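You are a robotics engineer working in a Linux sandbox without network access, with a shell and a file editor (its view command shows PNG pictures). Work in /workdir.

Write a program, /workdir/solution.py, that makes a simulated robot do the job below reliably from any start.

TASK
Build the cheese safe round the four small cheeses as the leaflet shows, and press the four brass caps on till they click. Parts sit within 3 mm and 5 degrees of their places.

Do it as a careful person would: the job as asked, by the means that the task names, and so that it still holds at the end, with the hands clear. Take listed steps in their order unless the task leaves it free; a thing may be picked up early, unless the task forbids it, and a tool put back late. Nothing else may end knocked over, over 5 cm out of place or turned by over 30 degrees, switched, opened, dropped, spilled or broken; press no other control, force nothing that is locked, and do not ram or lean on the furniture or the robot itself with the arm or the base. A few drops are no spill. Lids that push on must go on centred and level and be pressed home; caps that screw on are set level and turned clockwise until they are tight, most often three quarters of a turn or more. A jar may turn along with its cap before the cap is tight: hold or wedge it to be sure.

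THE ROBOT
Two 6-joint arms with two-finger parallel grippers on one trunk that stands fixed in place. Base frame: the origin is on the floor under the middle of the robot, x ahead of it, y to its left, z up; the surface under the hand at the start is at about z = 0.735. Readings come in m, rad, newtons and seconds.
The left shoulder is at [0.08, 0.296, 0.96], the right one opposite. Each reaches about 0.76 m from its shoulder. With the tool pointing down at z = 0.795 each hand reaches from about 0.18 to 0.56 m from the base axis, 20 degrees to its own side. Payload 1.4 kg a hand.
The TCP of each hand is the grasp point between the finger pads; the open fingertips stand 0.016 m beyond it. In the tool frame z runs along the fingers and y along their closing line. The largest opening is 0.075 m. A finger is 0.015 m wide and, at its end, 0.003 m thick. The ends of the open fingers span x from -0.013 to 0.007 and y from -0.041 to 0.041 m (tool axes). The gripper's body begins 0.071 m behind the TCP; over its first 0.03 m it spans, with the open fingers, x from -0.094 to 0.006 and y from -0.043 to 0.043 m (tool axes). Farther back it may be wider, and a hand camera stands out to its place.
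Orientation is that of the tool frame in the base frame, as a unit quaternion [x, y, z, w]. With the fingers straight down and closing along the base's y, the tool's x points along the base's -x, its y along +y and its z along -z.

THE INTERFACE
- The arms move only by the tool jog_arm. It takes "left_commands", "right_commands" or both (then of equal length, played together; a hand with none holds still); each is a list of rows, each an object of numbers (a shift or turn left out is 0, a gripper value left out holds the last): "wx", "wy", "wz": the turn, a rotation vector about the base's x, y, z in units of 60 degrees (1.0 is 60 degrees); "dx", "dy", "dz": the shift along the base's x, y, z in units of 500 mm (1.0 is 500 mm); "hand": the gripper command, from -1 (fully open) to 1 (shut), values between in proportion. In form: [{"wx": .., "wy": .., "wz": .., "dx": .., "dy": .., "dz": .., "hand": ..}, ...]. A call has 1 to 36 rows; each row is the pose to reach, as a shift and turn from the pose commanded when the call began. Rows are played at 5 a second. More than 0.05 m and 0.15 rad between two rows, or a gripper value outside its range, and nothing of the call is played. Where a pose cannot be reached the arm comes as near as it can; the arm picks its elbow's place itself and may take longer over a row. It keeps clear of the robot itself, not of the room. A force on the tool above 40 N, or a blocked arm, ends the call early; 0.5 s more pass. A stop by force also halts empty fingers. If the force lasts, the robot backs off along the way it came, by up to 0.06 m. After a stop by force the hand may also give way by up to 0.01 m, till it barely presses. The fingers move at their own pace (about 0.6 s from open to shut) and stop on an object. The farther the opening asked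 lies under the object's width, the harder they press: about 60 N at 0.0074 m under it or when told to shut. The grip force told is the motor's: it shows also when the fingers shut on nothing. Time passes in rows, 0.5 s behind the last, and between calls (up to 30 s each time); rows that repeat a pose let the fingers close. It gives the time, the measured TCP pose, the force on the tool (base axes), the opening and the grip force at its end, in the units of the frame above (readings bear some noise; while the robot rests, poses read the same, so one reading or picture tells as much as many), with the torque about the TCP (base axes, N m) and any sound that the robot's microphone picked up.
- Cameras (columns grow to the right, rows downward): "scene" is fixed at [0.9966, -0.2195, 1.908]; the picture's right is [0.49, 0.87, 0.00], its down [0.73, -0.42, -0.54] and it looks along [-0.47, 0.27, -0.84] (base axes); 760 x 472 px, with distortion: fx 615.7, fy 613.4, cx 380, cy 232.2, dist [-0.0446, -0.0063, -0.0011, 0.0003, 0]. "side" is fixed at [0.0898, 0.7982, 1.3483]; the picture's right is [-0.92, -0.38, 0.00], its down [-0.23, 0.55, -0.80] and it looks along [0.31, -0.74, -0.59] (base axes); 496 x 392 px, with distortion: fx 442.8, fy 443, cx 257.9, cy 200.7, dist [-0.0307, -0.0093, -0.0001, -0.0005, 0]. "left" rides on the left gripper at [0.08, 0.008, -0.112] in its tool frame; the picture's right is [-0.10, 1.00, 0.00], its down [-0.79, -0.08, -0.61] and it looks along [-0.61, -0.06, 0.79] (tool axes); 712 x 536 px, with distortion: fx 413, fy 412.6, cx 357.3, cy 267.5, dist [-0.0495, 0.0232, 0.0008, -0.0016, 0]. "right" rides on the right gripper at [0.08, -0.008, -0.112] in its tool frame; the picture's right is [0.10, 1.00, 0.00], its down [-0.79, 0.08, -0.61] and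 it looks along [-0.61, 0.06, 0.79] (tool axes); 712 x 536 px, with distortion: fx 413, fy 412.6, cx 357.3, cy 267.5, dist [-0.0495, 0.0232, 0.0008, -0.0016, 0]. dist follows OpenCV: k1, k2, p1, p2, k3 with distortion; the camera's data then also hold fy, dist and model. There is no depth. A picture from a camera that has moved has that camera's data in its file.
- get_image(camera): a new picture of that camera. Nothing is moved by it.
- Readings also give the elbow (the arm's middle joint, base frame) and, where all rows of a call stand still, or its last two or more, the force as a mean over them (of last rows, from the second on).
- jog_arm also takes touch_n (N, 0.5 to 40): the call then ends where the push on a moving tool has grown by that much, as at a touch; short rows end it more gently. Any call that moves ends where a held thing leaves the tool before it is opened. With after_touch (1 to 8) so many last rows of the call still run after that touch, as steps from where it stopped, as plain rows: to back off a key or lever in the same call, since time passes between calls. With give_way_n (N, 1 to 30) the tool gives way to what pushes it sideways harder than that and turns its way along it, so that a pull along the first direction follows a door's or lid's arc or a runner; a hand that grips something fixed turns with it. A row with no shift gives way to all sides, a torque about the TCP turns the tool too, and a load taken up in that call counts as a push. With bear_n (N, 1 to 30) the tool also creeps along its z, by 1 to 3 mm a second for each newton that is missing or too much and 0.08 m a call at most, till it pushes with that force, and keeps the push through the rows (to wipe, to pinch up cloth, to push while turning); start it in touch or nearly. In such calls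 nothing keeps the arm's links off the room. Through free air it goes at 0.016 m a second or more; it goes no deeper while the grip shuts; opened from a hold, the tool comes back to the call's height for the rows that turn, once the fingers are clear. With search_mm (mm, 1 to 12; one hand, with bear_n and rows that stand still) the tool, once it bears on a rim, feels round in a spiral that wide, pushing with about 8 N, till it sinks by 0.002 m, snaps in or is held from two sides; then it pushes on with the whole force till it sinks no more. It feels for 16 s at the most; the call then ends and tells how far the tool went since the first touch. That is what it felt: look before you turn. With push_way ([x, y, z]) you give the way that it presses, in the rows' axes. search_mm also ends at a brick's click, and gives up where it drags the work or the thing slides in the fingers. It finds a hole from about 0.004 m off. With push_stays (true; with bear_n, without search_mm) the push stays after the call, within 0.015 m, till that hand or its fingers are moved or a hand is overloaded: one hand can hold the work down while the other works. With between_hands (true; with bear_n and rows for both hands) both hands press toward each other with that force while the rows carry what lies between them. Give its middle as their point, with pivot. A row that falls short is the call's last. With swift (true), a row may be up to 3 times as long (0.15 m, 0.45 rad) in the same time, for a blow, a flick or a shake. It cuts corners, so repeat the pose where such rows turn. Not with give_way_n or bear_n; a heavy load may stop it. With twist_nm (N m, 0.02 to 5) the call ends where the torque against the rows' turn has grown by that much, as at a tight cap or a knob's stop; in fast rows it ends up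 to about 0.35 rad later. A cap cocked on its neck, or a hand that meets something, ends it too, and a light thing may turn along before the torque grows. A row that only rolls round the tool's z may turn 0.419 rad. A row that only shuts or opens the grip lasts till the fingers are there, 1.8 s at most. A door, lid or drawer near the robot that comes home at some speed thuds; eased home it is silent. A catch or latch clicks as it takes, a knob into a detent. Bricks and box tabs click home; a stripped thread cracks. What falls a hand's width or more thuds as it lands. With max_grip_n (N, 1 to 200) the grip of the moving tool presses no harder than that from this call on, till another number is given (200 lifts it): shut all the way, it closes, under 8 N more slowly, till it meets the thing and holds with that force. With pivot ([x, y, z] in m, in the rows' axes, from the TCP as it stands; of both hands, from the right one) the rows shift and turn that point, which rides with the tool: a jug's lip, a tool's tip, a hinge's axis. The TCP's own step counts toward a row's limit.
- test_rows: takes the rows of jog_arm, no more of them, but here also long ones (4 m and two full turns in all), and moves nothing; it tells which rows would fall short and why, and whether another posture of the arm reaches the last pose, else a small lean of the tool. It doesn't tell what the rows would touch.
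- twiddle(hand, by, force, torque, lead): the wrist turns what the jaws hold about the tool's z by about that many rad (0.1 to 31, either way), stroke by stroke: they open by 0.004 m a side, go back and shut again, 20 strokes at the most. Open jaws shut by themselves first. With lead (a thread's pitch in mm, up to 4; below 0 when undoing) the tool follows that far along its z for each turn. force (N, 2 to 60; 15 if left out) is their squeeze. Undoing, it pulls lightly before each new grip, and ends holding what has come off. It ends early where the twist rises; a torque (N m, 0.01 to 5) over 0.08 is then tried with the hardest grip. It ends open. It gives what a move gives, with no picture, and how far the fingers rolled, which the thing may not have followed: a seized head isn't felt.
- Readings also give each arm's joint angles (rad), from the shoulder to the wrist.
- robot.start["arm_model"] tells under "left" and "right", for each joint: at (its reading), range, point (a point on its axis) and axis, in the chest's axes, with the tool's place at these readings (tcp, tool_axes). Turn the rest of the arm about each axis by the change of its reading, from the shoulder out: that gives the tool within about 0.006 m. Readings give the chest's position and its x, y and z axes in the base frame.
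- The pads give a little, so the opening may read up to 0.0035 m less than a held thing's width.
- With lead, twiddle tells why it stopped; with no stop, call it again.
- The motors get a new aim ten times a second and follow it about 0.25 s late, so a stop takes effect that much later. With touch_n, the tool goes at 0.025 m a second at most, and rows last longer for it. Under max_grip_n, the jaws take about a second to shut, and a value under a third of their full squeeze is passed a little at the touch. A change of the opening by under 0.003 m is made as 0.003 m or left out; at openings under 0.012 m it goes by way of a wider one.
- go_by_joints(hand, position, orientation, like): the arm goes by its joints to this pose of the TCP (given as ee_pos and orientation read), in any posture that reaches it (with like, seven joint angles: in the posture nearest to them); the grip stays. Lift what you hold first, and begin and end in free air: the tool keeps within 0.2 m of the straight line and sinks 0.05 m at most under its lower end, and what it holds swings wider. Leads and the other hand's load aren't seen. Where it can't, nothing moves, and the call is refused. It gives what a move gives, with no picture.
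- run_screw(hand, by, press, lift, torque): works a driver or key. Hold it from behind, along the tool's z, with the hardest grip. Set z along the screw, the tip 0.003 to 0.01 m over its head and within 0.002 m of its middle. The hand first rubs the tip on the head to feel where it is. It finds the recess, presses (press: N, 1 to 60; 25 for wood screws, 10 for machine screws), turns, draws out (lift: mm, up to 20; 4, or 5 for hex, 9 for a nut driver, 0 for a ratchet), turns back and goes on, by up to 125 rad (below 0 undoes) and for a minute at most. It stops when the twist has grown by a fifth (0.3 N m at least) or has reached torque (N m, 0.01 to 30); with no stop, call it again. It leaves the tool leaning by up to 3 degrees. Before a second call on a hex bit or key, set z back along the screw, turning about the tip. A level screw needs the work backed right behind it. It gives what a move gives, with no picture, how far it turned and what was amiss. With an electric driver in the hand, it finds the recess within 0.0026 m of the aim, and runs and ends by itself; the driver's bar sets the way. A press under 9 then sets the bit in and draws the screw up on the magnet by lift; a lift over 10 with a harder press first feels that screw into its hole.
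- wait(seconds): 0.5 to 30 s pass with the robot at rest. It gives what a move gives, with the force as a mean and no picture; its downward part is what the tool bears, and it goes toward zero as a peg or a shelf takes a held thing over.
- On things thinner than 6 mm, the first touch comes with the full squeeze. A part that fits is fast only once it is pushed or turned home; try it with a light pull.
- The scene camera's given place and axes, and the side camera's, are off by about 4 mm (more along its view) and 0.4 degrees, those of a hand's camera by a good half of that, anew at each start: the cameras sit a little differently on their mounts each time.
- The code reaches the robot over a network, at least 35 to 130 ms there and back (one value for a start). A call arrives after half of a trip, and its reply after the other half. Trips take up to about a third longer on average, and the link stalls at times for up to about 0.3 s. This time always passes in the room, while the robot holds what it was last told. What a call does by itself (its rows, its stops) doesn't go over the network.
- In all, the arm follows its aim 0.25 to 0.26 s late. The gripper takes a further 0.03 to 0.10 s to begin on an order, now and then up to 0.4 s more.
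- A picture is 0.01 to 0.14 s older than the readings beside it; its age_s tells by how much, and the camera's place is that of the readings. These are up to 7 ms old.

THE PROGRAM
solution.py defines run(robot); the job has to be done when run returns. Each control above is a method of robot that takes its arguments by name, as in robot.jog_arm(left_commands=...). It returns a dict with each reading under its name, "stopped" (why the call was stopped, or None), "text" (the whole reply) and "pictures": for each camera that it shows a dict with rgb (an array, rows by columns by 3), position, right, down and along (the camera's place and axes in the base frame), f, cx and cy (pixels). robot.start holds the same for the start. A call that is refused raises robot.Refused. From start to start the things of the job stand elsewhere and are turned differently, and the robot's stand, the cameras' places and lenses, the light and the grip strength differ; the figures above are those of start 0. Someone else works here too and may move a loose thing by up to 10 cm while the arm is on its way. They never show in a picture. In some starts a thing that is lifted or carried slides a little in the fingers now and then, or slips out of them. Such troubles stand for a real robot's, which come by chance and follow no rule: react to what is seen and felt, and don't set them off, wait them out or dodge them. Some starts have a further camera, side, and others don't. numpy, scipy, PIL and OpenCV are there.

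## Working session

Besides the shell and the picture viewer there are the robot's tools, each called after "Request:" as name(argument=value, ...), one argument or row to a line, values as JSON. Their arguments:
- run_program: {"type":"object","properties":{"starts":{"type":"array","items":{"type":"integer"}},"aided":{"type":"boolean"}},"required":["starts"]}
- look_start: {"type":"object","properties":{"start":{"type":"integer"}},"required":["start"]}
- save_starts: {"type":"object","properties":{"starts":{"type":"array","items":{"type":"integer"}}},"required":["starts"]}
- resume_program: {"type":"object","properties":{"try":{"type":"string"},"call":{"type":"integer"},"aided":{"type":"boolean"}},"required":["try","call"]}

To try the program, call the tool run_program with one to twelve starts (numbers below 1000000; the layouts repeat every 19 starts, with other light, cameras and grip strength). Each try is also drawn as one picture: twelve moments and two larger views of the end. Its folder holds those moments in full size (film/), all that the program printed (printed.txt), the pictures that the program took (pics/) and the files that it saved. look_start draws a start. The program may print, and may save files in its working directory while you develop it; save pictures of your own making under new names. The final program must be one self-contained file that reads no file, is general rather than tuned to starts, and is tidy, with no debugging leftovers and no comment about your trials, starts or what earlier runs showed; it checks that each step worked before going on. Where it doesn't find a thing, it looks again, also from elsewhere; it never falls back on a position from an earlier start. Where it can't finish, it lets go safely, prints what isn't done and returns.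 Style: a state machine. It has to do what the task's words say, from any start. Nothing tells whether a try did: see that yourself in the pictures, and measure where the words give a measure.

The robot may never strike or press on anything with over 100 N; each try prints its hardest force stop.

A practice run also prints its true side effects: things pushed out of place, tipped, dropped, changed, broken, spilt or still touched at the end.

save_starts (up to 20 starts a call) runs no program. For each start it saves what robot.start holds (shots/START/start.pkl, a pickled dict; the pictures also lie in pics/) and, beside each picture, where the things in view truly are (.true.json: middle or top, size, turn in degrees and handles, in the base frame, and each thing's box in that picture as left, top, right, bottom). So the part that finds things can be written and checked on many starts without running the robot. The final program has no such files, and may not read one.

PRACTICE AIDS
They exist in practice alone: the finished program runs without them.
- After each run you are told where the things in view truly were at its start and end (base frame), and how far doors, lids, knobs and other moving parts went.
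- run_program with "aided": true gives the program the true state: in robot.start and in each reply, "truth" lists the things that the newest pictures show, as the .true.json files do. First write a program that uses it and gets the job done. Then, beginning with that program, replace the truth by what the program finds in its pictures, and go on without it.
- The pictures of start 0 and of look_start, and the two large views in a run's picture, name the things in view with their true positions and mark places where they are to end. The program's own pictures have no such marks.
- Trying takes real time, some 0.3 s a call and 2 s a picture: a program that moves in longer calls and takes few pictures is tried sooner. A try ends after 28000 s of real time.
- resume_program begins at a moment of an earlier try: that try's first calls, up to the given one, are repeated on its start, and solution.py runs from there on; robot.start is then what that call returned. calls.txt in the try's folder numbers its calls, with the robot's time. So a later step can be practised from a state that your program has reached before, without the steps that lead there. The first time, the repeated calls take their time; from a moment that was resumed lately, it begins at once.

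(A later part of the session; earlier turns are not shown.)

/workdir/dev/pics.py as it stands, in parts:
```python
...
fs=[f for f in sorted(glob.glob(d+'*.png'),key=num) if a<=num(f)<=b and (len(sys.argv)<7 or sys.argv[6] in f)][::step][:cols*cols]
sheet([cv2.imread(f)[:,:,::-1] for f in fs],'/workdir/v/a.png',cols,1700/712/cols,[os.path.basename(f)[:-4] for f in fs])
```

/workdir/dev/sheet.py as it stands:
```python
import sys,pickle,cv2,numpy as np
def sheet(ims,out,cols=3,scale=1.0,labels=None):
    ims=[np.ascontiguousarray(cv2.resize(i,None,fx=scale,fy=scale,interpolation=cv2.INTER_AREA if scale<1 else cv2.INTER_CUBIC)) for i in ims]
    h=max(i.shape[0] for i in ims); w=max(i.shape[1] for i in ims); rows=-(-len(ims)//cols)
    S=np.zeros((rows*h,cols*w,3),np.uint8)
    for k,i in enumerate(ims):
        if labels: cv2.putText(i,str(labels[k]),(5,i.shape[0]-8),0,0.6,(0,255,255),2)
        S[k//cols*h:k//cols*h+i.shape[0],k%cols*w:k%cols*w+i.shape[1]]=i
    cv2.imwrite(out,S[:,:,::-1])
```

Request:
run_program(
  starts=[151,152,155,157,158,161,164,165,168],
)

```text
start 151: the program ran to its end; ended at 1341 s after 731 calls; force stops 0; side effects: none; picture: runs/051_start151/film.png
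truly, at the start (base frame, m): marble base middle [0.484, 0.037, 0.749], turned -86.0 degrees; grooved post middle [0.61, 0.346, 0.815], turned -87.0 degrees; grooved post middle [0.613, 0.295, 0.815], turned -87.0 degrees; grooved post middle [0.616, 0.243, 0.815], turned -87.0 degrees; grooved post middle [0.62, 0.191, 0.815], turned -87.0 degrees; slatted rack middle [0.573, -0.144, 0.759], turned -100.0 degrees; small round cheese middle [0.33, 0.152, 0.756], turned -90.0 degrees; small round cheese middle [0.33, 0.082, 0.756], turned -20.0 degrees; small round cheese middle [0.33, 0.012, 0.756], turned 50.0 degrees; small round cheese middle [0.451, -0.131, 0.748], turned -35.0 degrees; mesh panel middle [0.324, 0.283, 0.794], turned -92.0 degrees; mesh panel middle [0.374, 0.281, 0.794], turned -92.0 degrees; mesh panel middle [0.424, 0.28, 0.794], turned -92.0 degrees; mesh panel middle [0.474, 0.278, 0.794], turned -92.0 degrees; green roof middle [0.394, -0.28, 0.759], turned 175.0 degrees; brass acorn cap middle [0.319, -0.116, 0.744], turned -88.0 degrees
truly, at the end (base frame, m): marble base middle [0.484, 0.037, 0.749], turned -86.0 degrees; grooved post middle [0.549, 0.111, 0.821], turned -176.0 degrees; grooved post middle [0.418, -0.037, 0.821], turned -86.0 degrees; grooved post middle [0.409, 0.103, 0.821], turned -87.0 degrees; grooved post middle [0.557, -0.029, 0.821], turned -87.0 degrees; slatted rack middle [0.484, 0.037, 0.781], turned -87.0 degrees; small round cheese middle [0.513, 0.069, 0.78], turned 34.0 degrees; small round cheese middle [0.516, 0.009, 0.78], turned -2.0 degrees; small round cheese middle [0.454, 0.065, 0.78], turned 103.0 degrees; small round cheese middle [0.455, 0.006, 0.78], turned -3.0 degrees; mesh panel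 middle [0.479, 0.107, 0.817], turned 3.0 degrees; mesh panel middle [0.414, 0.033, 0.817], turned -86.0 degrees; mesh panel middle [0.487, -0.033, 0.817], turned 4.0 degrees; mesh panel middle [0.554, 0.041, 0.817], turned -87.0 degrees; green roof middle [0.483, 0.037, 0.898], turned -177.0 degrees; brass acorn cap middle [0.549, 0.111, 0.897], turned -146.0 degrees
mishap: the panel rests on a post
The cheese safe is built.

start 152: the program ran to its end; ended at 1335 s after 712 calls; force stops 0; side effects: none; picture: runs/051_start152/film.png
truly, at the start (base frame, m): marble base middle [0.436, 0.126, 0.749], turned -87.0 degrees; grooved post middle [0.52, 0.434, 0.815], turned -74.0 degrees; grooved post middle [0.534, 0.384, 0.815], turned -74.0 degrees; grooved post middle [0.549, 0.334, 0.815], turned -74.0 degrees; grooved post middle [0.563, 0.285, 0.815], turned -74.0 degrees; slatted rack middle [0.519, -0.046, 0.759], turned 92.0 degrees; small round cheese middle [0.248, 0.254, 0.753], turned -24.0 degrees; small round cheese middle [0.248, 0.171, 0.752], turned 14.0 degrees; small round cheese middle [0.29, 0.104, 0.756], turned 52.0 degrees; small round cheese middle [0.279, 0.021, 0.756], turned 78.0 degrees; mesh panel middle [0.283, 0.387, 0.794], turned -90.0 degrees; mesh panel middle [0.333, 0.387, 0.794], turned -90.0 degrees; mesh panel middle [0.383, 0.387, 0.794], turned -90.0 degrees; mesh panel middle [0.433, 0.387, 0.794], turned -90.0 degrees; green roof middle [0.335, -0.116, 0.759], turned -97.0 degrees; brass acorn cap middle [0.529, -0.157, 0.744], turned 120.0 degrees
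truly, at the end (base frame, m): marble base middle [0.436, 0.126, 0.749], turned -87.0 degrees; grooved post middle [0.369, 0.052, 0.821], turned -177.0 degrees; grooved post middle [0.362, 0.193, 0.821], turned -177.0 degrees; grooved post middle [0.502, 0.201, 0.821], turned -87.0 degrees; grooved post middle [0.509, 0.061, 0.821], turned 3.0 degrees; slatted rack middle [0.436, 0.126, 0.781], turned 94.0 degrees; small round cheese middle [0.464, 0.158, 0.78], turned 103.0 degrees; small round cheese middle [0.468, 0.098, 0.78], turned -28.0 degrees; small round cheese middle [0.408, 0.093, 0.78], turned -93.0 degrees; small round cheese middle [0.403, 0.154, 0.78], turned 108.0 degrees; mesh panel middle [0.506, 0.131, 0.817], turned 93.0 degrees; mesh panel middle [0.44, 0.056, 0.817], turned -176.0 degrees; mesh panel middle [0.366, 0.122, 0.817], turned 93.0 degrees; mesh panel middle [0.432, 0.196, 0.817], turned -177.0 degrees; green roof middle [0.435, 0.127, 0.897], turned -87.0 degrees; brass acorn cap middle [0.502, 0.201, 0.897], turned 94.0 degrees
mishap: left hand out of reach, approached as far as the arm can: row 4 (row 4: the arm would meet the other arm; short by 0.003 m and 0.035 rad)
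The cheese safe is built.

start 155: the program ran to its end; ended at 1280 s after 698 calls; force stops 0; side effects: none; picture: runs/051_start155/film.png
truly, at the start (base frame, m): marble base middle [0.482, 0.047, 0.749], turned -90.0 degrees; grooved post middle [0.613, 0.35, 0.815], turned -93.0 degrees; grooved post middle [0.611, 0.298, 0.815], turned -93.0 degrees; grooved post middle [0.608, 0.246, 0.815], turned -93.0 degrees; grooved post middle [0.606, 0.194, 0.815], turned -93.0 degrees; slatted rack middle [0.571, -0.136, 0.759], turned -90.0 degrees; small round cheese middle [0.353, 0.105, 0.756], turned -151.0 degrees; small round cheese middle [0.44, 0.175, 0.748], turned -174.0 degrees; small round cheese middle [0.305, 0.174, 0.756], turned 83.0 degrees; small round cheese middle [0.33, -0.058, 0.756], turned 120.0 degrees; mesh panel middle [0.333, 0.287, 0.794], turned -90.0 degrees; mesh panel middle [0.383, 0.287, 0.794], turned -90.0 degrees; mesh panel middle [0.433, 0.287, 0.794], turned -90.0 degrees; mesh panel middle [0.483, 0.287, 0.794], turned -90.0 degrees; green roof middle [0.408, -0.308, 0.759], turned 89.0 degrees; brass acorn cap middle [0.36, -0.129, 0.744], turned 23.0 degrees
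truly, at the end (base frame, m): marble base middle [0.482, 0.047, 0.749], turned -90.0 degrees; grooved post middle [0.552, -0.023, 0.821], turned -90.0 degrees; grooved post middle [0.412, -0.023, 0.821], turned -90.0 degrees; grooved post middle [0.552, 0.117, 0.821], turned -179.0 degrees; grooved post middle [0.412, 0.117, 0.821], turned -90.0 degrees; slatted rack middle [0.482, 0.047, 0.781], turned -91.0 degrees; small round cheese middle [0.453, 0.078, 0.78], turned 176.0 degrees; small round cheese middle [0.451, 0.018, 0.78], turned 142.0 degrees; small round cheese middle [0.513, 0.077, 0.78], turned -80.0 degrees; small round cheese middle [0.512, 0.017, 0.78], turned 132.0 degrees; mesh panel middle [0.552, 0.046, 0.817], turned -90.0 degrees; mesh panel middle [0.412, 0.046, 0.817], turned 90.0 degrees; mesh panel middle [0.481, 0.116, 0.817], turned 0.0 degrees; mesh panel middle [0.481, -0.023, 0.817], turned 180.0 degrees; green roof middle [0.481, 0.047, 0.897], turned 90.0 degrees; brass acorn cap middle [0.412, 0.117, 0.897], turned -145.0 degrees
mishap: the panel rests on a post
The cheese safe is built.

start 157: the program ran to its end; ended at 1274 s after 703 calls; force stops 0; side effects: none; picture: runs/051_start157/film.png
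truly, at the start (base frame, m): marble base middle [0.496, 0.057, 0.749], turned 69.0 degrees; grooved post middle [0.575, 0.365, 0.815], turned -90.0 degrees; grooved post middle [0.575, 0.313, 0.815], turned -90.0 degrees; grooved post middle [0.575, 0.261, 0.815], turned -90.0 degrees; grooved post middle [0.575, 0.209, 0.815], turned -90.0 degrees; slatted rack middle [0.575, -0.138, 0.759], turned -90.0 degrees; small round cheese middle [0.282, 0.174, 0.753], turned -96.0 degrees; small round cheese middle [0.321, 0.087, 0.756], turned -20.0 degrees; small round cheese middle [0.321, 0.017, 0.756], turned 50.0 degrees; small round cheese middle [0.321, -0.053, 0.756], turned 120.0 degrees; mesh panel middle [0.333, 0.287, 0.794], turned -90.0 degrees; mesh panel middle [0.383, 0.287, 0.794], turned -90.0 degrees; mesh panel middle [0.433, 0.287, 0.794], turned -90.0 degrees; mesh panel middle [0.483, 0.287, 0.794], turned -90.0 degrees; green roof middle [0.402, -0.231, 0.759], turned -12.0 degrees; brass acorn cap middle [0.48, -0.094, 0.744], turned -61.0 degrees
truly, at the end (base frame, m): marble base middle [0.496, 0.057, 0.749], turned 69.0 degrees; grooved post middle [0.536, -0.033, 0.821], turned -111.0 degrees; grooved post middle [0.586, 0.098, 0.821], turned -111.0 degrees; grooved post middle [0.455, 0.147, 0.821], turned -111.0 degrees; grooved post middle [0.405, 0.016, 0.821], turned -111.0 degrees; slatted rack middle [0.496, 0.057, 0.781], turned -20.0 degrees; small round cheese middle [0.477, 0.095, 0.78], turned 37.0 degrees; small round cheese middle [0.456, 0.039, 0.78], turned 113.0 degrees; small round cheese middle [0.515, 0.019, 0.78], turned 104.0 degrees; small round cheese middle [0.535, 0.076, 0.78], turned -169.0 degrees;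 mesh panel middle [0.561, 0.032, 0.817], turned -111.0 degrees; mesh panel middle [0.43, 0.081, 0.817], turned -111.0 degrees; mesh panel middle [0.47, -0.009, 0.817], turned -20.0 degrees; mesh panel middle [0.52, 0.122, 0.817], turned -21.0 degrees; green roof middle [0.496, 0.057, 0.898], turned -21.0 degrees; brass acorn cap middle [0.586, 0.098, 0.897], turned -82.0 degrees
mishap: missed the cap
The cheese safe is built.

start 158: the program ran to its end; ended at 1192 s after 659 calls; force stops 0; side effects: none; picture: runs/051_start158/film.png
truly, at the start (base frame, m): marble base middle [0.486, 0.067, 0.749], turned -91.0 degrees; grooved post middle [0.549, 0.362, 0.815], turned -89.0 degrees; grooved post middle [0.551, 0.31, 0.815], turned -89.0 degrees; grooved post middle [0.552, 0.258, 0.815], turned -89.0 degrees; grooved post middle [0.553, 0.206, 0.815], turned -89.0 degrees; slatted rack middle [0.58, -0.174, 0.759], turned -89.0 degrees; small round cheese middle [0.647, 0.106, 0.748], turned -107.0 degrees; small round cheese middle [0.309, 0.123, 0.753], turned 12.0 degrees; small round cheese middle [0.421, -0.109, 0.748], turned -12.0 degrees; small round cheese middle [0.343, -0.092, 0.753], turned 47.0 degrees; mesh panel middle [0.329, 0.273, 0.794], turned -89.0 degrees; mesh panel middle [0.379, 0.274, 0.794], turned -89.0 degrees; mesh panel middle [0.429, 0.275, 0.794], turned -89.0 degrees; mesh panel middle [0.479, 0.276, 0.794], turned -89.0 degrees; green roof middle [0.379, -0.264, 0.759], turned 114.0 degrees; brass acorn cap middle [0.572, -0.295, 0.744], turned 28.0 degrees
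truly, at the end (base frame, m): marble base middle [0.486, 0.067, 0.749], turned -91.0 degrees; grooved post middle [0.557, 0.137, 0.821], turned -91.0 degrees; grooved post middle [0.417, 0.138, 0.821], turned -91.0 degrees; grooved post middle [0.415, -0.003, 0.821], turned -90.0 degrees; grooved post middle [0.556, -0.004, 0.821], turned -90.0 degrees; slatted rack middle [0.486, 0.067, 0.781], turned -92.0 degrees; small round cheese middle [0.456, 0.037, 0.78], turned 146.0 degrees; small round cheese middle [0.518, 0.096, 0.78], turned 144.0 degrees; small round cheese middle [0.516, 0.036, 0.78], turned -3.0 degrees; small round cheese middle [0.456, 0.099, 0.78], turned 96.0 degrees; mesh panel middle [0.557, 0.066, 0.817], turned -90.0 degrees; mesh panel middle [0.485, -0.004, 0.817], turned 0.0 degrees; mesh panel middle [0.416, 0.067, 0.817], turned -90.0 degrees; mesh panel middle [0.486, 0.137, 0.817], turned -1.0 degrees; green roof middle [0.486, 0.067, 0.897], turned 180.0 degrees; brass acorn cap middle [0.556, -0.004, 0.897], turned -87.0 degrees
The cheese safe is built.

start 161: the program ran to its end; ended at 1498 s after 787 calls; force stops 0; side effects: none; picture: runs/051_start161/film.png
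truly, at the start (base frame, m): marble base middle [0.487, 0.122, 0.749], turned -89.0 degrees; grooved post middle [0.575, 0.415, 0.815], turned -90.0 degrees; grooved post middle [0.575, 0.363, 0.815], turned -90.0 degrees; grooved post middle [0.575, 0.311, 0.815], turned -90.0 degrees; grooved post middle [0.575, 0.259, 0.815], turned -90.0 degrees; slatted rack middle [0.589, -0.059, 0.759], turned -106.0 degrees; small round cheese middle [0.319, 0.192, 0.756], turned -87.0 degrees; small round cheese middle [0.344, 0.124, 0.756], turned 120.0 degrees; small round cheese middle [0.326, 0.053, 0.756], turned 53.0 degrees; small round cheese middle [0.315, -0.02, 0.756], turned 108.0 degrees; mesh panel middle [0.353, 0.319, 0.794], turned -90.0 degrees; mesh panel middle [0.403, 0.32, 0.794], turned -90.0 degrees; mesh panel middle [0.453, 0.32, 0.794], turned -90.0 degrees; mesh panel middle [0.503, 0.32, 0.794], turned -90.0 degrees; green roof middle [0.407, -0.167, 0.759], turned -2.0 degrees; brass acorn cap middle [0.481, -0.023, 0.744], turned 19.0 degrees
truly, at the end (base frame, m): marble base middle [0.487, 0.122, 0.749], turned -89.0 degrees; grooved post middle [0.557, 0.192, 0.821], turned -89.0 degrees; grooved post middle [0.416, 0.191, 0.821], turned -90.0 degrees; grooved post middle [0.418, 0.051, 0.821], turned -89.0 degrees; grooved post middle [0.558, 0.053, 0.821], turned -90.0 degrees; slatted rack middle [0.488, 0.122, 0.781], turned -89.0 degrees; small round cheese middle [0.518, 0.153, 0.78], turned -150.0 degrees; small round cheese middle [0.459, 0.091, 0.78], turned 43.0 degrees; small round cheese middle [0.458, 0.151, 0.78], turned 71.0 degrees; small round cheese middle [0.52, 0.094, 0.78], turned 107.0 degrees; mesh panel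 middle [0.557, 0.123, 0.817], turned -90.0 degrees; mesh panel middle [0.488, 0.052, 0.817], turned 0.0 degrees; mesh panel middle [0.417, 0.121, 0.817], turned 91.0 degrees; mesh panel middle [0.486, 0.192, 0.817], turned -179.0 degrees; green roof middle [0.487, 0.122, 0.897], turned 1.0 degrees; brass acorn cap middle [0.558, 0.053, 0.897], turned -125.0 degrees
mishap: the panel rests on a post
mishap: the panel sits askew
mishap: the panel sits askew
The cheese safe is built.

start 164: the program ran to its end; ended at 1358 s after 764 calls; force stops 0; side effects: none; picture: runs/051_start164/film.png
truly, at the start (base frame, m): marble base middle [0.436, 0.056, 0.749], turned -89.0 degrees; grooved post middle [0.547, 0.356, 0.815], turned -91.0 degrees; grooved post middle [0.545, 0.304, 0.815], turned -91.0 degrees; grooved post middle [0.544, 0.252, 0.815], turned -91.0 degrees; grooved post middle [0.543, 0.2, 0.815], turned -91.0 degrees; slatted rack middle [0.539, -0.139, 0.759], turned -173.0 degrees; small round cheese middle [0.265, 0.16, 0.756], turned 165.0 degrees; small round cheese middle [0.417, -0.105, 0.748], turned 165.0 degrees; small round cheese middle [0.243, -0.126, 0.748], turned -82.0 degrees; small round cheese middle [0.28, -0.058, 0.756], turned 120.0 degrees; mesh panel middle [0.278, 0.279, 0.794], turned -86.0 degrees; mesh panel middle [0.328, 0.282, 0.794], turned -86.0 degrees; mesh panel middle [0.378, 0.286, 0.794], turned -86.0 degrees; mesh panel middle [0.428, 0.289, 0.794], turned -86.0 degrees; green roof middle [0.321, -0.26, 0.759], turned 173.0 degrees; brass acorn cap middle [0.33, -0.12, 0.744], turned 76.0 degrees
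truly, at the end (base frame, m): marble base middle [0.436, 0.056, 0.749], turned -89.0 degrees; grooved post middle [0.505, 0.128, 0.821], turned -179.0 degrees; grooved post middle [0.364, 0.125, 0.821], turned -89.0 degrees; grooved post middle [0.368, -0.016, 0.821], turned 2.0 degrees; grooved post middle [0.508, -0.012, 0.821], turned -89.0 degrees; slatted rack middle [0.436, 0.056, 0.781], turned -179.0 degrees; small round cheese middle [0.405, 0.086, 0.78], turned -101.0 degrees; small round cheese middle [0.465, 0.087, 0.78], turned 22.0 degrees; small round cheese middle [0.405, 0.026, 0.78], turned 34.0 degrees; mesh panel middle [0.366, 0.055, 0.817], turned -88.0 degrees; mesh panel middle [0.434, 0.126, 0.817], turned 1.0 degrees; mesh panel middle [0.438, -0.014, 0.817], turned 1.0 degrees; mesh panel middle [0.507, 0.058, 0.817], turned -89.0 degrees; green roof middle [0.437, 0.056, 0.897], turned -178.0 degrees; brass acorn cap middle [0.505, 0.128, 0.897], turned 140.0 degrees; brass acorn cap middle [0.368, -0.016, 0.897], turned 58.0 degrees
mishap: the cap did not go down
The cheese safe is built.

start 165: the program ran to its end; ended at 1460 s after 787 calls; force stops 0; side effects: none; picture: runs/051_start165/film.png
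truly, at the start (base frame, m): marble base middle [0.548, 0.055, 0.749], turned -106.0 degrees; grooved post middle [0.634, 0.36, 0.815], turned -94.0 degrees; grooved post middle [0.631, 0.308, 0.815], turned -94.0 degrees; grooved post middle [0.627, 0.257, 0.815], turned -94.0 degrees; grooved post middle [0.624, 0.205, 0.815], turned -94.0 degrees; slatted rack middle [0.624, -0.151, 0.759], turned -7.0 degrees; small round cheese middle [0.38, 0.152, 0.756], turned -90.0 degrees; small round cheese middle [0.38, 0.082, 0.756], turned -20.0 degrees; small round cheese middle [0.38, 0.012, 0.756], turned 50.0 degrees; small round cheese middle [0.342, -0.07, 0.753], turned -135.0 degrees; mesh panel middle [0.372, 0.27, 0.794], turned -88.0 degrees; mesh panel middle [0.422, 0.272, 0.794], turned -88.0 degrees; mesh panel middle [0.472, 0.274, 0.794], turned -88.0 degrees; mesh panel middle [0.522, 0.276, 0.794], turned -88.0 degrees; green roof middle [0.445, -0.203, 0.759], turned -90.0 degrees; brass acorn cap middle [0.732, -0.327, 0.744], turned 89.0 degrees
truly, at the end (base frame, m): marble base middle [0.548, 0.055, 0.749], turned -106.0 degrees; grooved post middle [0.595, -0.032, 0.821], turned -106.0 degrees; grooved post middle [0.634, 0.102, 0.821], turned -106.0 degrees; grooved post middle [0.5, 0.141, 0.821], turned -106.0 degrees; grooved post middle [0.461, 0.007, 0.821], turned -106.0 degrees; slatted rack middle [0.548, 0.055, 0.781], turned -17.0 degrees; small round cheese middle [0.509, 0.035, 0.78], turned -167.0 degrees; small round cheese middle [0.585, 0.076, 0.78], turned 23.0 degrees; small round cheese middle [0.568, 0.017, 0.78], turned 33.0 degrees; small round cheese middle [0.528, 0.093, 0.78], turned -49.0 degrees; mesh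 panel middle [0.615, 0.034, 0.817], turned -106.0 degrees; mesh panel middle [0.481, 0.074, 0.817], turned -106.0 degrees; mesh panel middle [0.527, -0.013, 0.817], turned -16.0 degrees; mesh panel middle [0.566, 0.122, 0.817], turned -16.0 degrees; green roof middle [0.549, 0.055, 0.897], turned -106.0 degrees; brass acorn cap middle [0.461, 0.007, 0.897], turned -147.0 degrees
mishap: the panel rests on a post
mishap: the panel rests on a post
The cheese safe is built.

start 168: the program ran to its end; ended at 1411 s after 753 calls; force stops 0; side effects: none; picture: runs/051_start168/film.png
truly, at the start (base frame, m): marble base middle [0.516, -0.07, 0.749], turned 160.0 degrees; grooved post middle [0.595, 0.259, 0.815], turned -80.0 degrees; grooved post middle [0.604, 0.207, 0.815], turned -80.0 degrees; grooved post middle [0.613, 0.156, 0.815], turned -80.0 degrees; grooved post middle [0.621, 0.105, 0.815], turned -80.0 degrees; slatted rack middle [0.766, -0.311, 0.759], turned -81.0 degrees; small round cheese middle [0.333, 0.112, 0.756], turned 91.0 degrees; small round cheese middle [0.35, 0.029, 0.756], turned -24.0 degrees; small round cheese middle [0.442, -0.226, 0.748], turned 105.0 degrees; small round cheese middle [0.309, -0.075, 0.753], turned -61.0 degrees; mesh panel middle [0.353, 0.241, 0.794], turned -90.0 degrees; mesh panel middle [0.403, 0.241, 0.794], turned -90.0 degrees; mesh panel middle [0.453, 0.241, 0.794], turned -90.0 degrees; mesh panel middle [0.503, 0.24, 0.794], turned -90.0 degrees; green roof middle [0.381, -0.356, 0.759], turned 180.0 degrees; brass acorn cap middle [0.59, -0.246, 0.744], turned -174.0 degrees
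truly, at the end (base frame, m): marble base middle [0.516, -0.07, 0.749], turned 160.0 degrees; grooved post middle [0.426, -0.111, 0.821], turned -113.0 degrees; grooved post middle [0.475, 0.021, 0.821], turned -110.0 degrees; grooved post middle [0.558, -0.16, 0.821], turned -110.0 degrees; grooved post middle [0.606, -0.028, 0.821], turned -110.0 degrees; slatted rack middle [0.516, -0.07, 0.781], turned -111.0 degrees; small round cheese middle [0.5, -0.032, 0.78], turned -95.0 degrees; small round cheese middle [0.556, -0.054, 0.78], turned -60.0 degrees; small round cheese middle [0.479, -0.088, 0.78], turned 67.0 degrees; mesh panel middle [0.582, -0.094, 0.817], turned -110.0 degrees; mesh panel middle [0.492, -0.136, 0.817], turned 160.0 degrees; mesh panel middle [0.54, -0.004, 0.817], turned -21.0 degrees; mesh panel middle [0.451, -0.045, 0.817], turned -110.0 degrees; green roof middle [0.516, -0.07, 0.897], turned -110.0 degrees; brass acorn cap middle [0.475, 0.021, 0.897], turned 158.0 degrees; brass acorn cap middle [0.558, -0.16, 0.897], turned 23.0 degrees
mishap: the panel rests on a post
mishap: stopped in row 7 (right hand): the held thing left the tool; the commanded pose is now the measured one
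mishap: stopped in row 4 (right hand): the held thing left the tool; the commanded pose is now the measured one
The cheese safe is built.
```

```bash
cd /workdir && cmp solution.py /tmp/final_051.py && echo same; ls runs/051_start164 runs/051_start164/film | head -40; for d in runs/051_*; do echo $d $(grep -c -i "snap\|click" $d/calls.txt) $(grep -c -i "thud\|pop\|crack" $d/calls.txt); done; tail -5 runs/051_start164/calls.txt | cut -c1-220
```

```text
same
runs/051_start164:
calls.txt
film
film.png
pics
printed.txt
solution.py

runs/051_start164/film:
00_0s.png
01_47s.png
02_97s.png
03_151s.png
04_220s.png
05_336s.png
06_463s.png
07_708s.png
08_838s.png
09_984s.png
10_1215s.png
11_1358s.png
runs/051_start151 0 0
runs/051_start152 0 0
runs/051_start155 0 0
runs/051_start157 0 0
runs/051_start158 0 0
runs/051_start161 0 0
runs/051_start164 0 0
runs/051_start165 0 0
runs/051_start168 0 0
760 1346.3 s jog_arm
761 1348.1 s jog_arm
762 1349.5 s jog_arm
763 1351.0 s jog_arm
764 1357.5 s jog_arm
```

View /workdir/runs/051_start164/film.png

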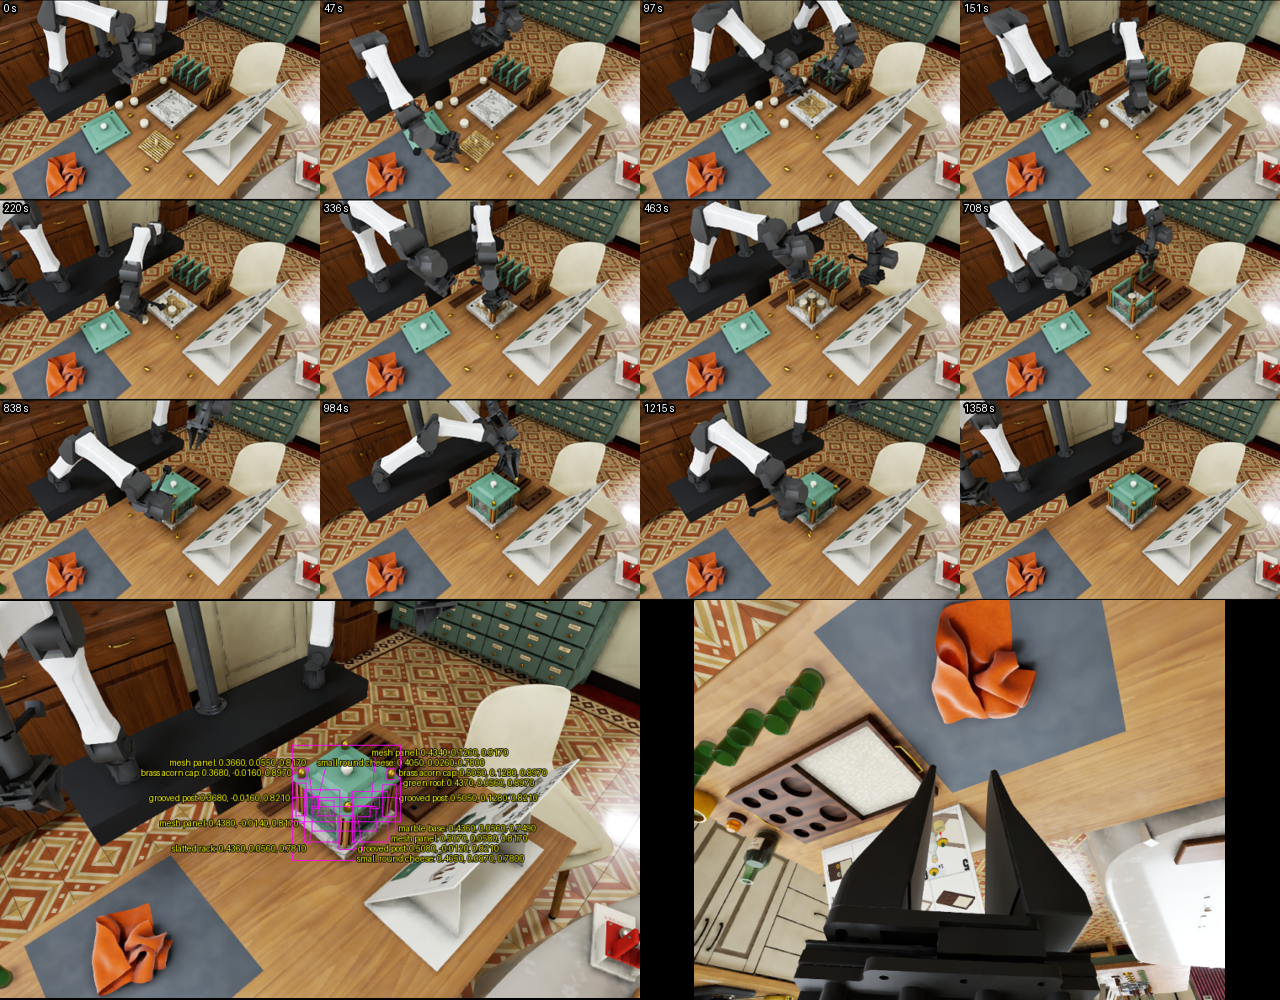

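```bash
cd /workdir && ls runs/051_start164/pics | tail -4; ls runs/051_start164/pics | wc -l; cat > dev/ends.py <<'EOF'
import sys,glob,cv2,numpy as np,json
# ends.py PREFIX x,y x,y ... : the safe in the last film frame of each run
runs=sorted(glob.glob('/workdir/runs/%s_*'%sys.argv[1]),key=lambda s:int(s.split('start')[1])); tiles=[]
for d in runs:
    im=cv2.imread(sorted(glob.glob(d+'/film/*.png'))[-1]); b,g,r=[np.log(c.astype(float)+12) for c in cv2.split(im)]
    m=cv2.blur((((g-r)>0.12)&(g>4.7)&(g-b>0)).astype(np.float32),(45,45)); H,W=m.shape
    m[:H//5]=0; m[:,:W//4]=0; m[:,3*W//4:]=0
    y,x=np.unravel_index(m.argmax(),m.shape); h=int(0.115*W); y+=h//5
    t=cv2.resize(np.pad(im,((h,h),(h,h),(0,0)))[y:y+2*h,x:x+2*h],(440,440),interpolation=cv2.INTER_CUBIC)
    cv2.putText(t,d.split('start')[1],(5,22),0,.8,(0,255,255),2); tiles.append(t)
c=3
while len(tiles)%c: tiles.append(tiles[0]*0)
cv2.imwrite('/workdir/v/a.png',np.vstack([np.hstack(tiles[i:i+c]) for i in range(0,len(tiles),c)]))
EOF
python3 dev/ends.py 051; cat dev/pics.py
```

```text
811_left.json
811_left.png
813_left.json
813_left.png
572
import sys; sys.path.insert(0,'/workdir/dev')
from sheet import sheet
import glob,cv2,os
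d=glob.glob('/workdir/runs/%s*'%sys.argv[1])[0]+'/pics/'; a,b=int(sys.argv[2]),int(sys.argv[3]); step=int(sys.argv[4]); cols=int(sys.argv[5]) if len(sys.argv)>5 else 4
num=lambda f:int(os.path.basename(f).split('_')[0])
fs=[f for f in sorted(glob.glob(d+'*.png'),key=num) if a<=num(f)<=b and (len(sys.argv)<7 or sys.argv[6] in f)][::step][:cols*cols]
sheet([cv2.imread(f)[:,:,::-1] for f in fs],'/workdir/v/a.png',cols,1700/712/cols,[os.path.basename(f)[:-4] for f in fs])
```

View /workdir/v/a.png

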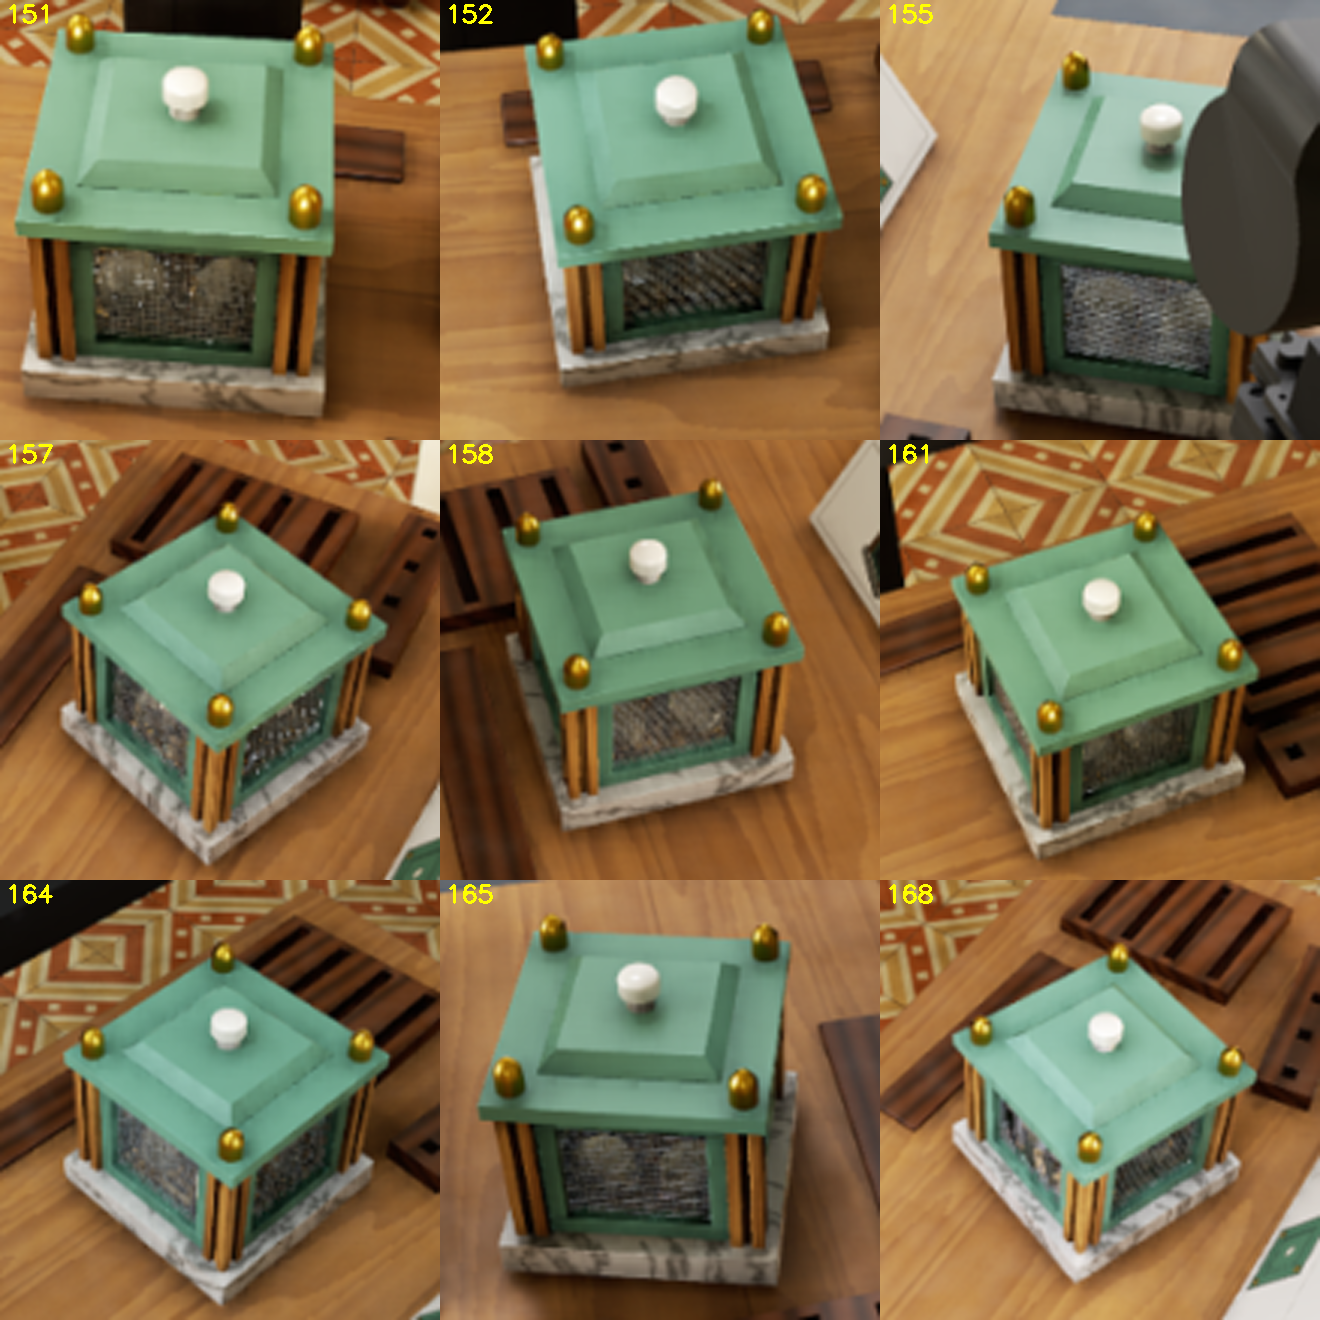

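```bash
cd /workdir && python3 - <<'EOF'
import glob,cv2,os,numpy as np
num=lambda f:int(os.path.basename(f).split('_')[0])
def pics(s): return sorted(glob.glob('runs/051_start%d/pics/*.png'%s),key=num)
P=pics(155); sel=P[-4:]
for s in (164,168):
    P=pics(s); n=len(P); sel+=[P[int(n*f)] for f in (0.52,0.56,0.60,0.64)]
tiles=[]
for f in sel:
    t=cv2.resize(cv2.imread(f),(440,330),interpolation=cv2.INTER_AREA); cv2.putText(t,f[14:17]+' '+os.path.basename(f)[:-4],(5,20),0,.6,(0,255,255),2); tiles.append(t)
cv2.imwrite('v/a.png',np.vstack([np.hstack(tiles[i:i+4]) for i in range(0,12,4)]))
EOF
```

```text
(no output)
```

View /workdir/v/a.png

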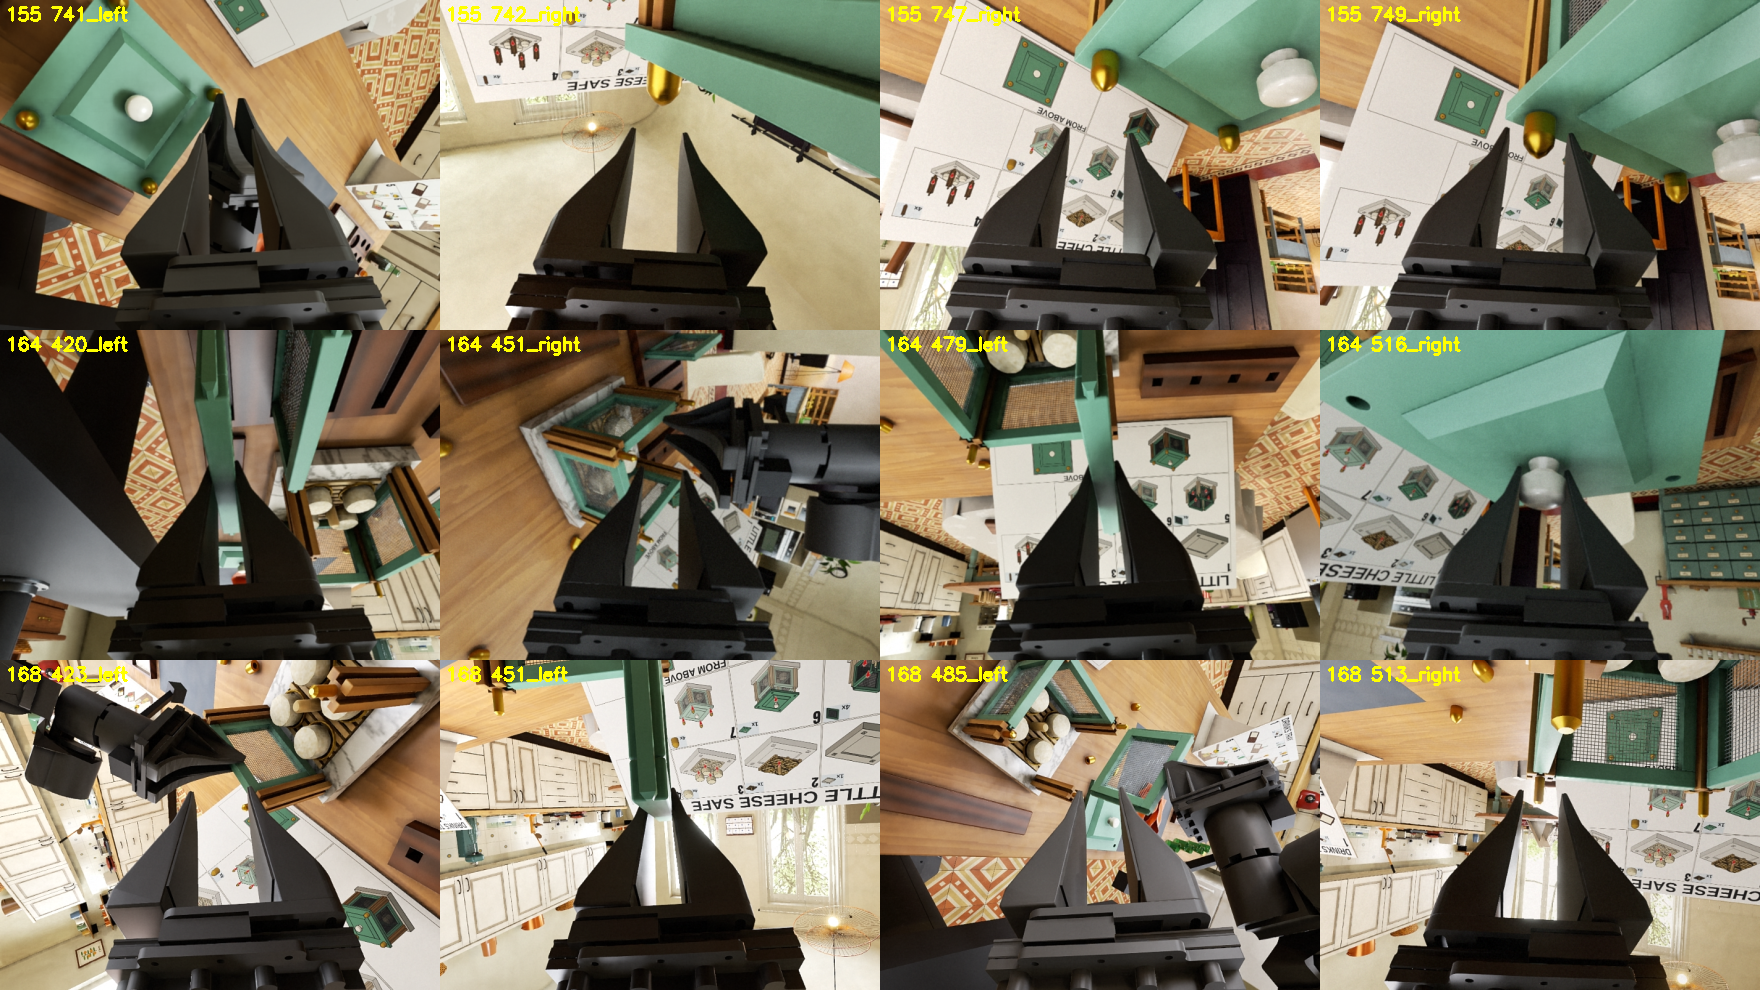

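```bash
cd /workdir && python3 - <<'EOF'
import glob,cv2,os,numpy as np
num=lambda f:int(os.path.basename(f).split('_')[0])
P=[f for f in sorted(glob.glob('runs/051_start164/pics/*.png'),key=num) if 330<num(f)<560]
sel=P[::len(P)//20][:20]
tiles=[]
for f in sel:
    t=cv2.resize(cv2.imread(f),(356,268),interpolation=cv2.INTER_AREA); cv2.putText(t,os.path.basename(f)[:-4],(5,20),0,.6,(0,255,255),2); tiles.append(t)
cv2.imwrite('v/a.png',np.vstack([np.hstack(tiles[i:i+5]) for i in range(0,20,5)]))
EOF
```

```text
(no output)
```

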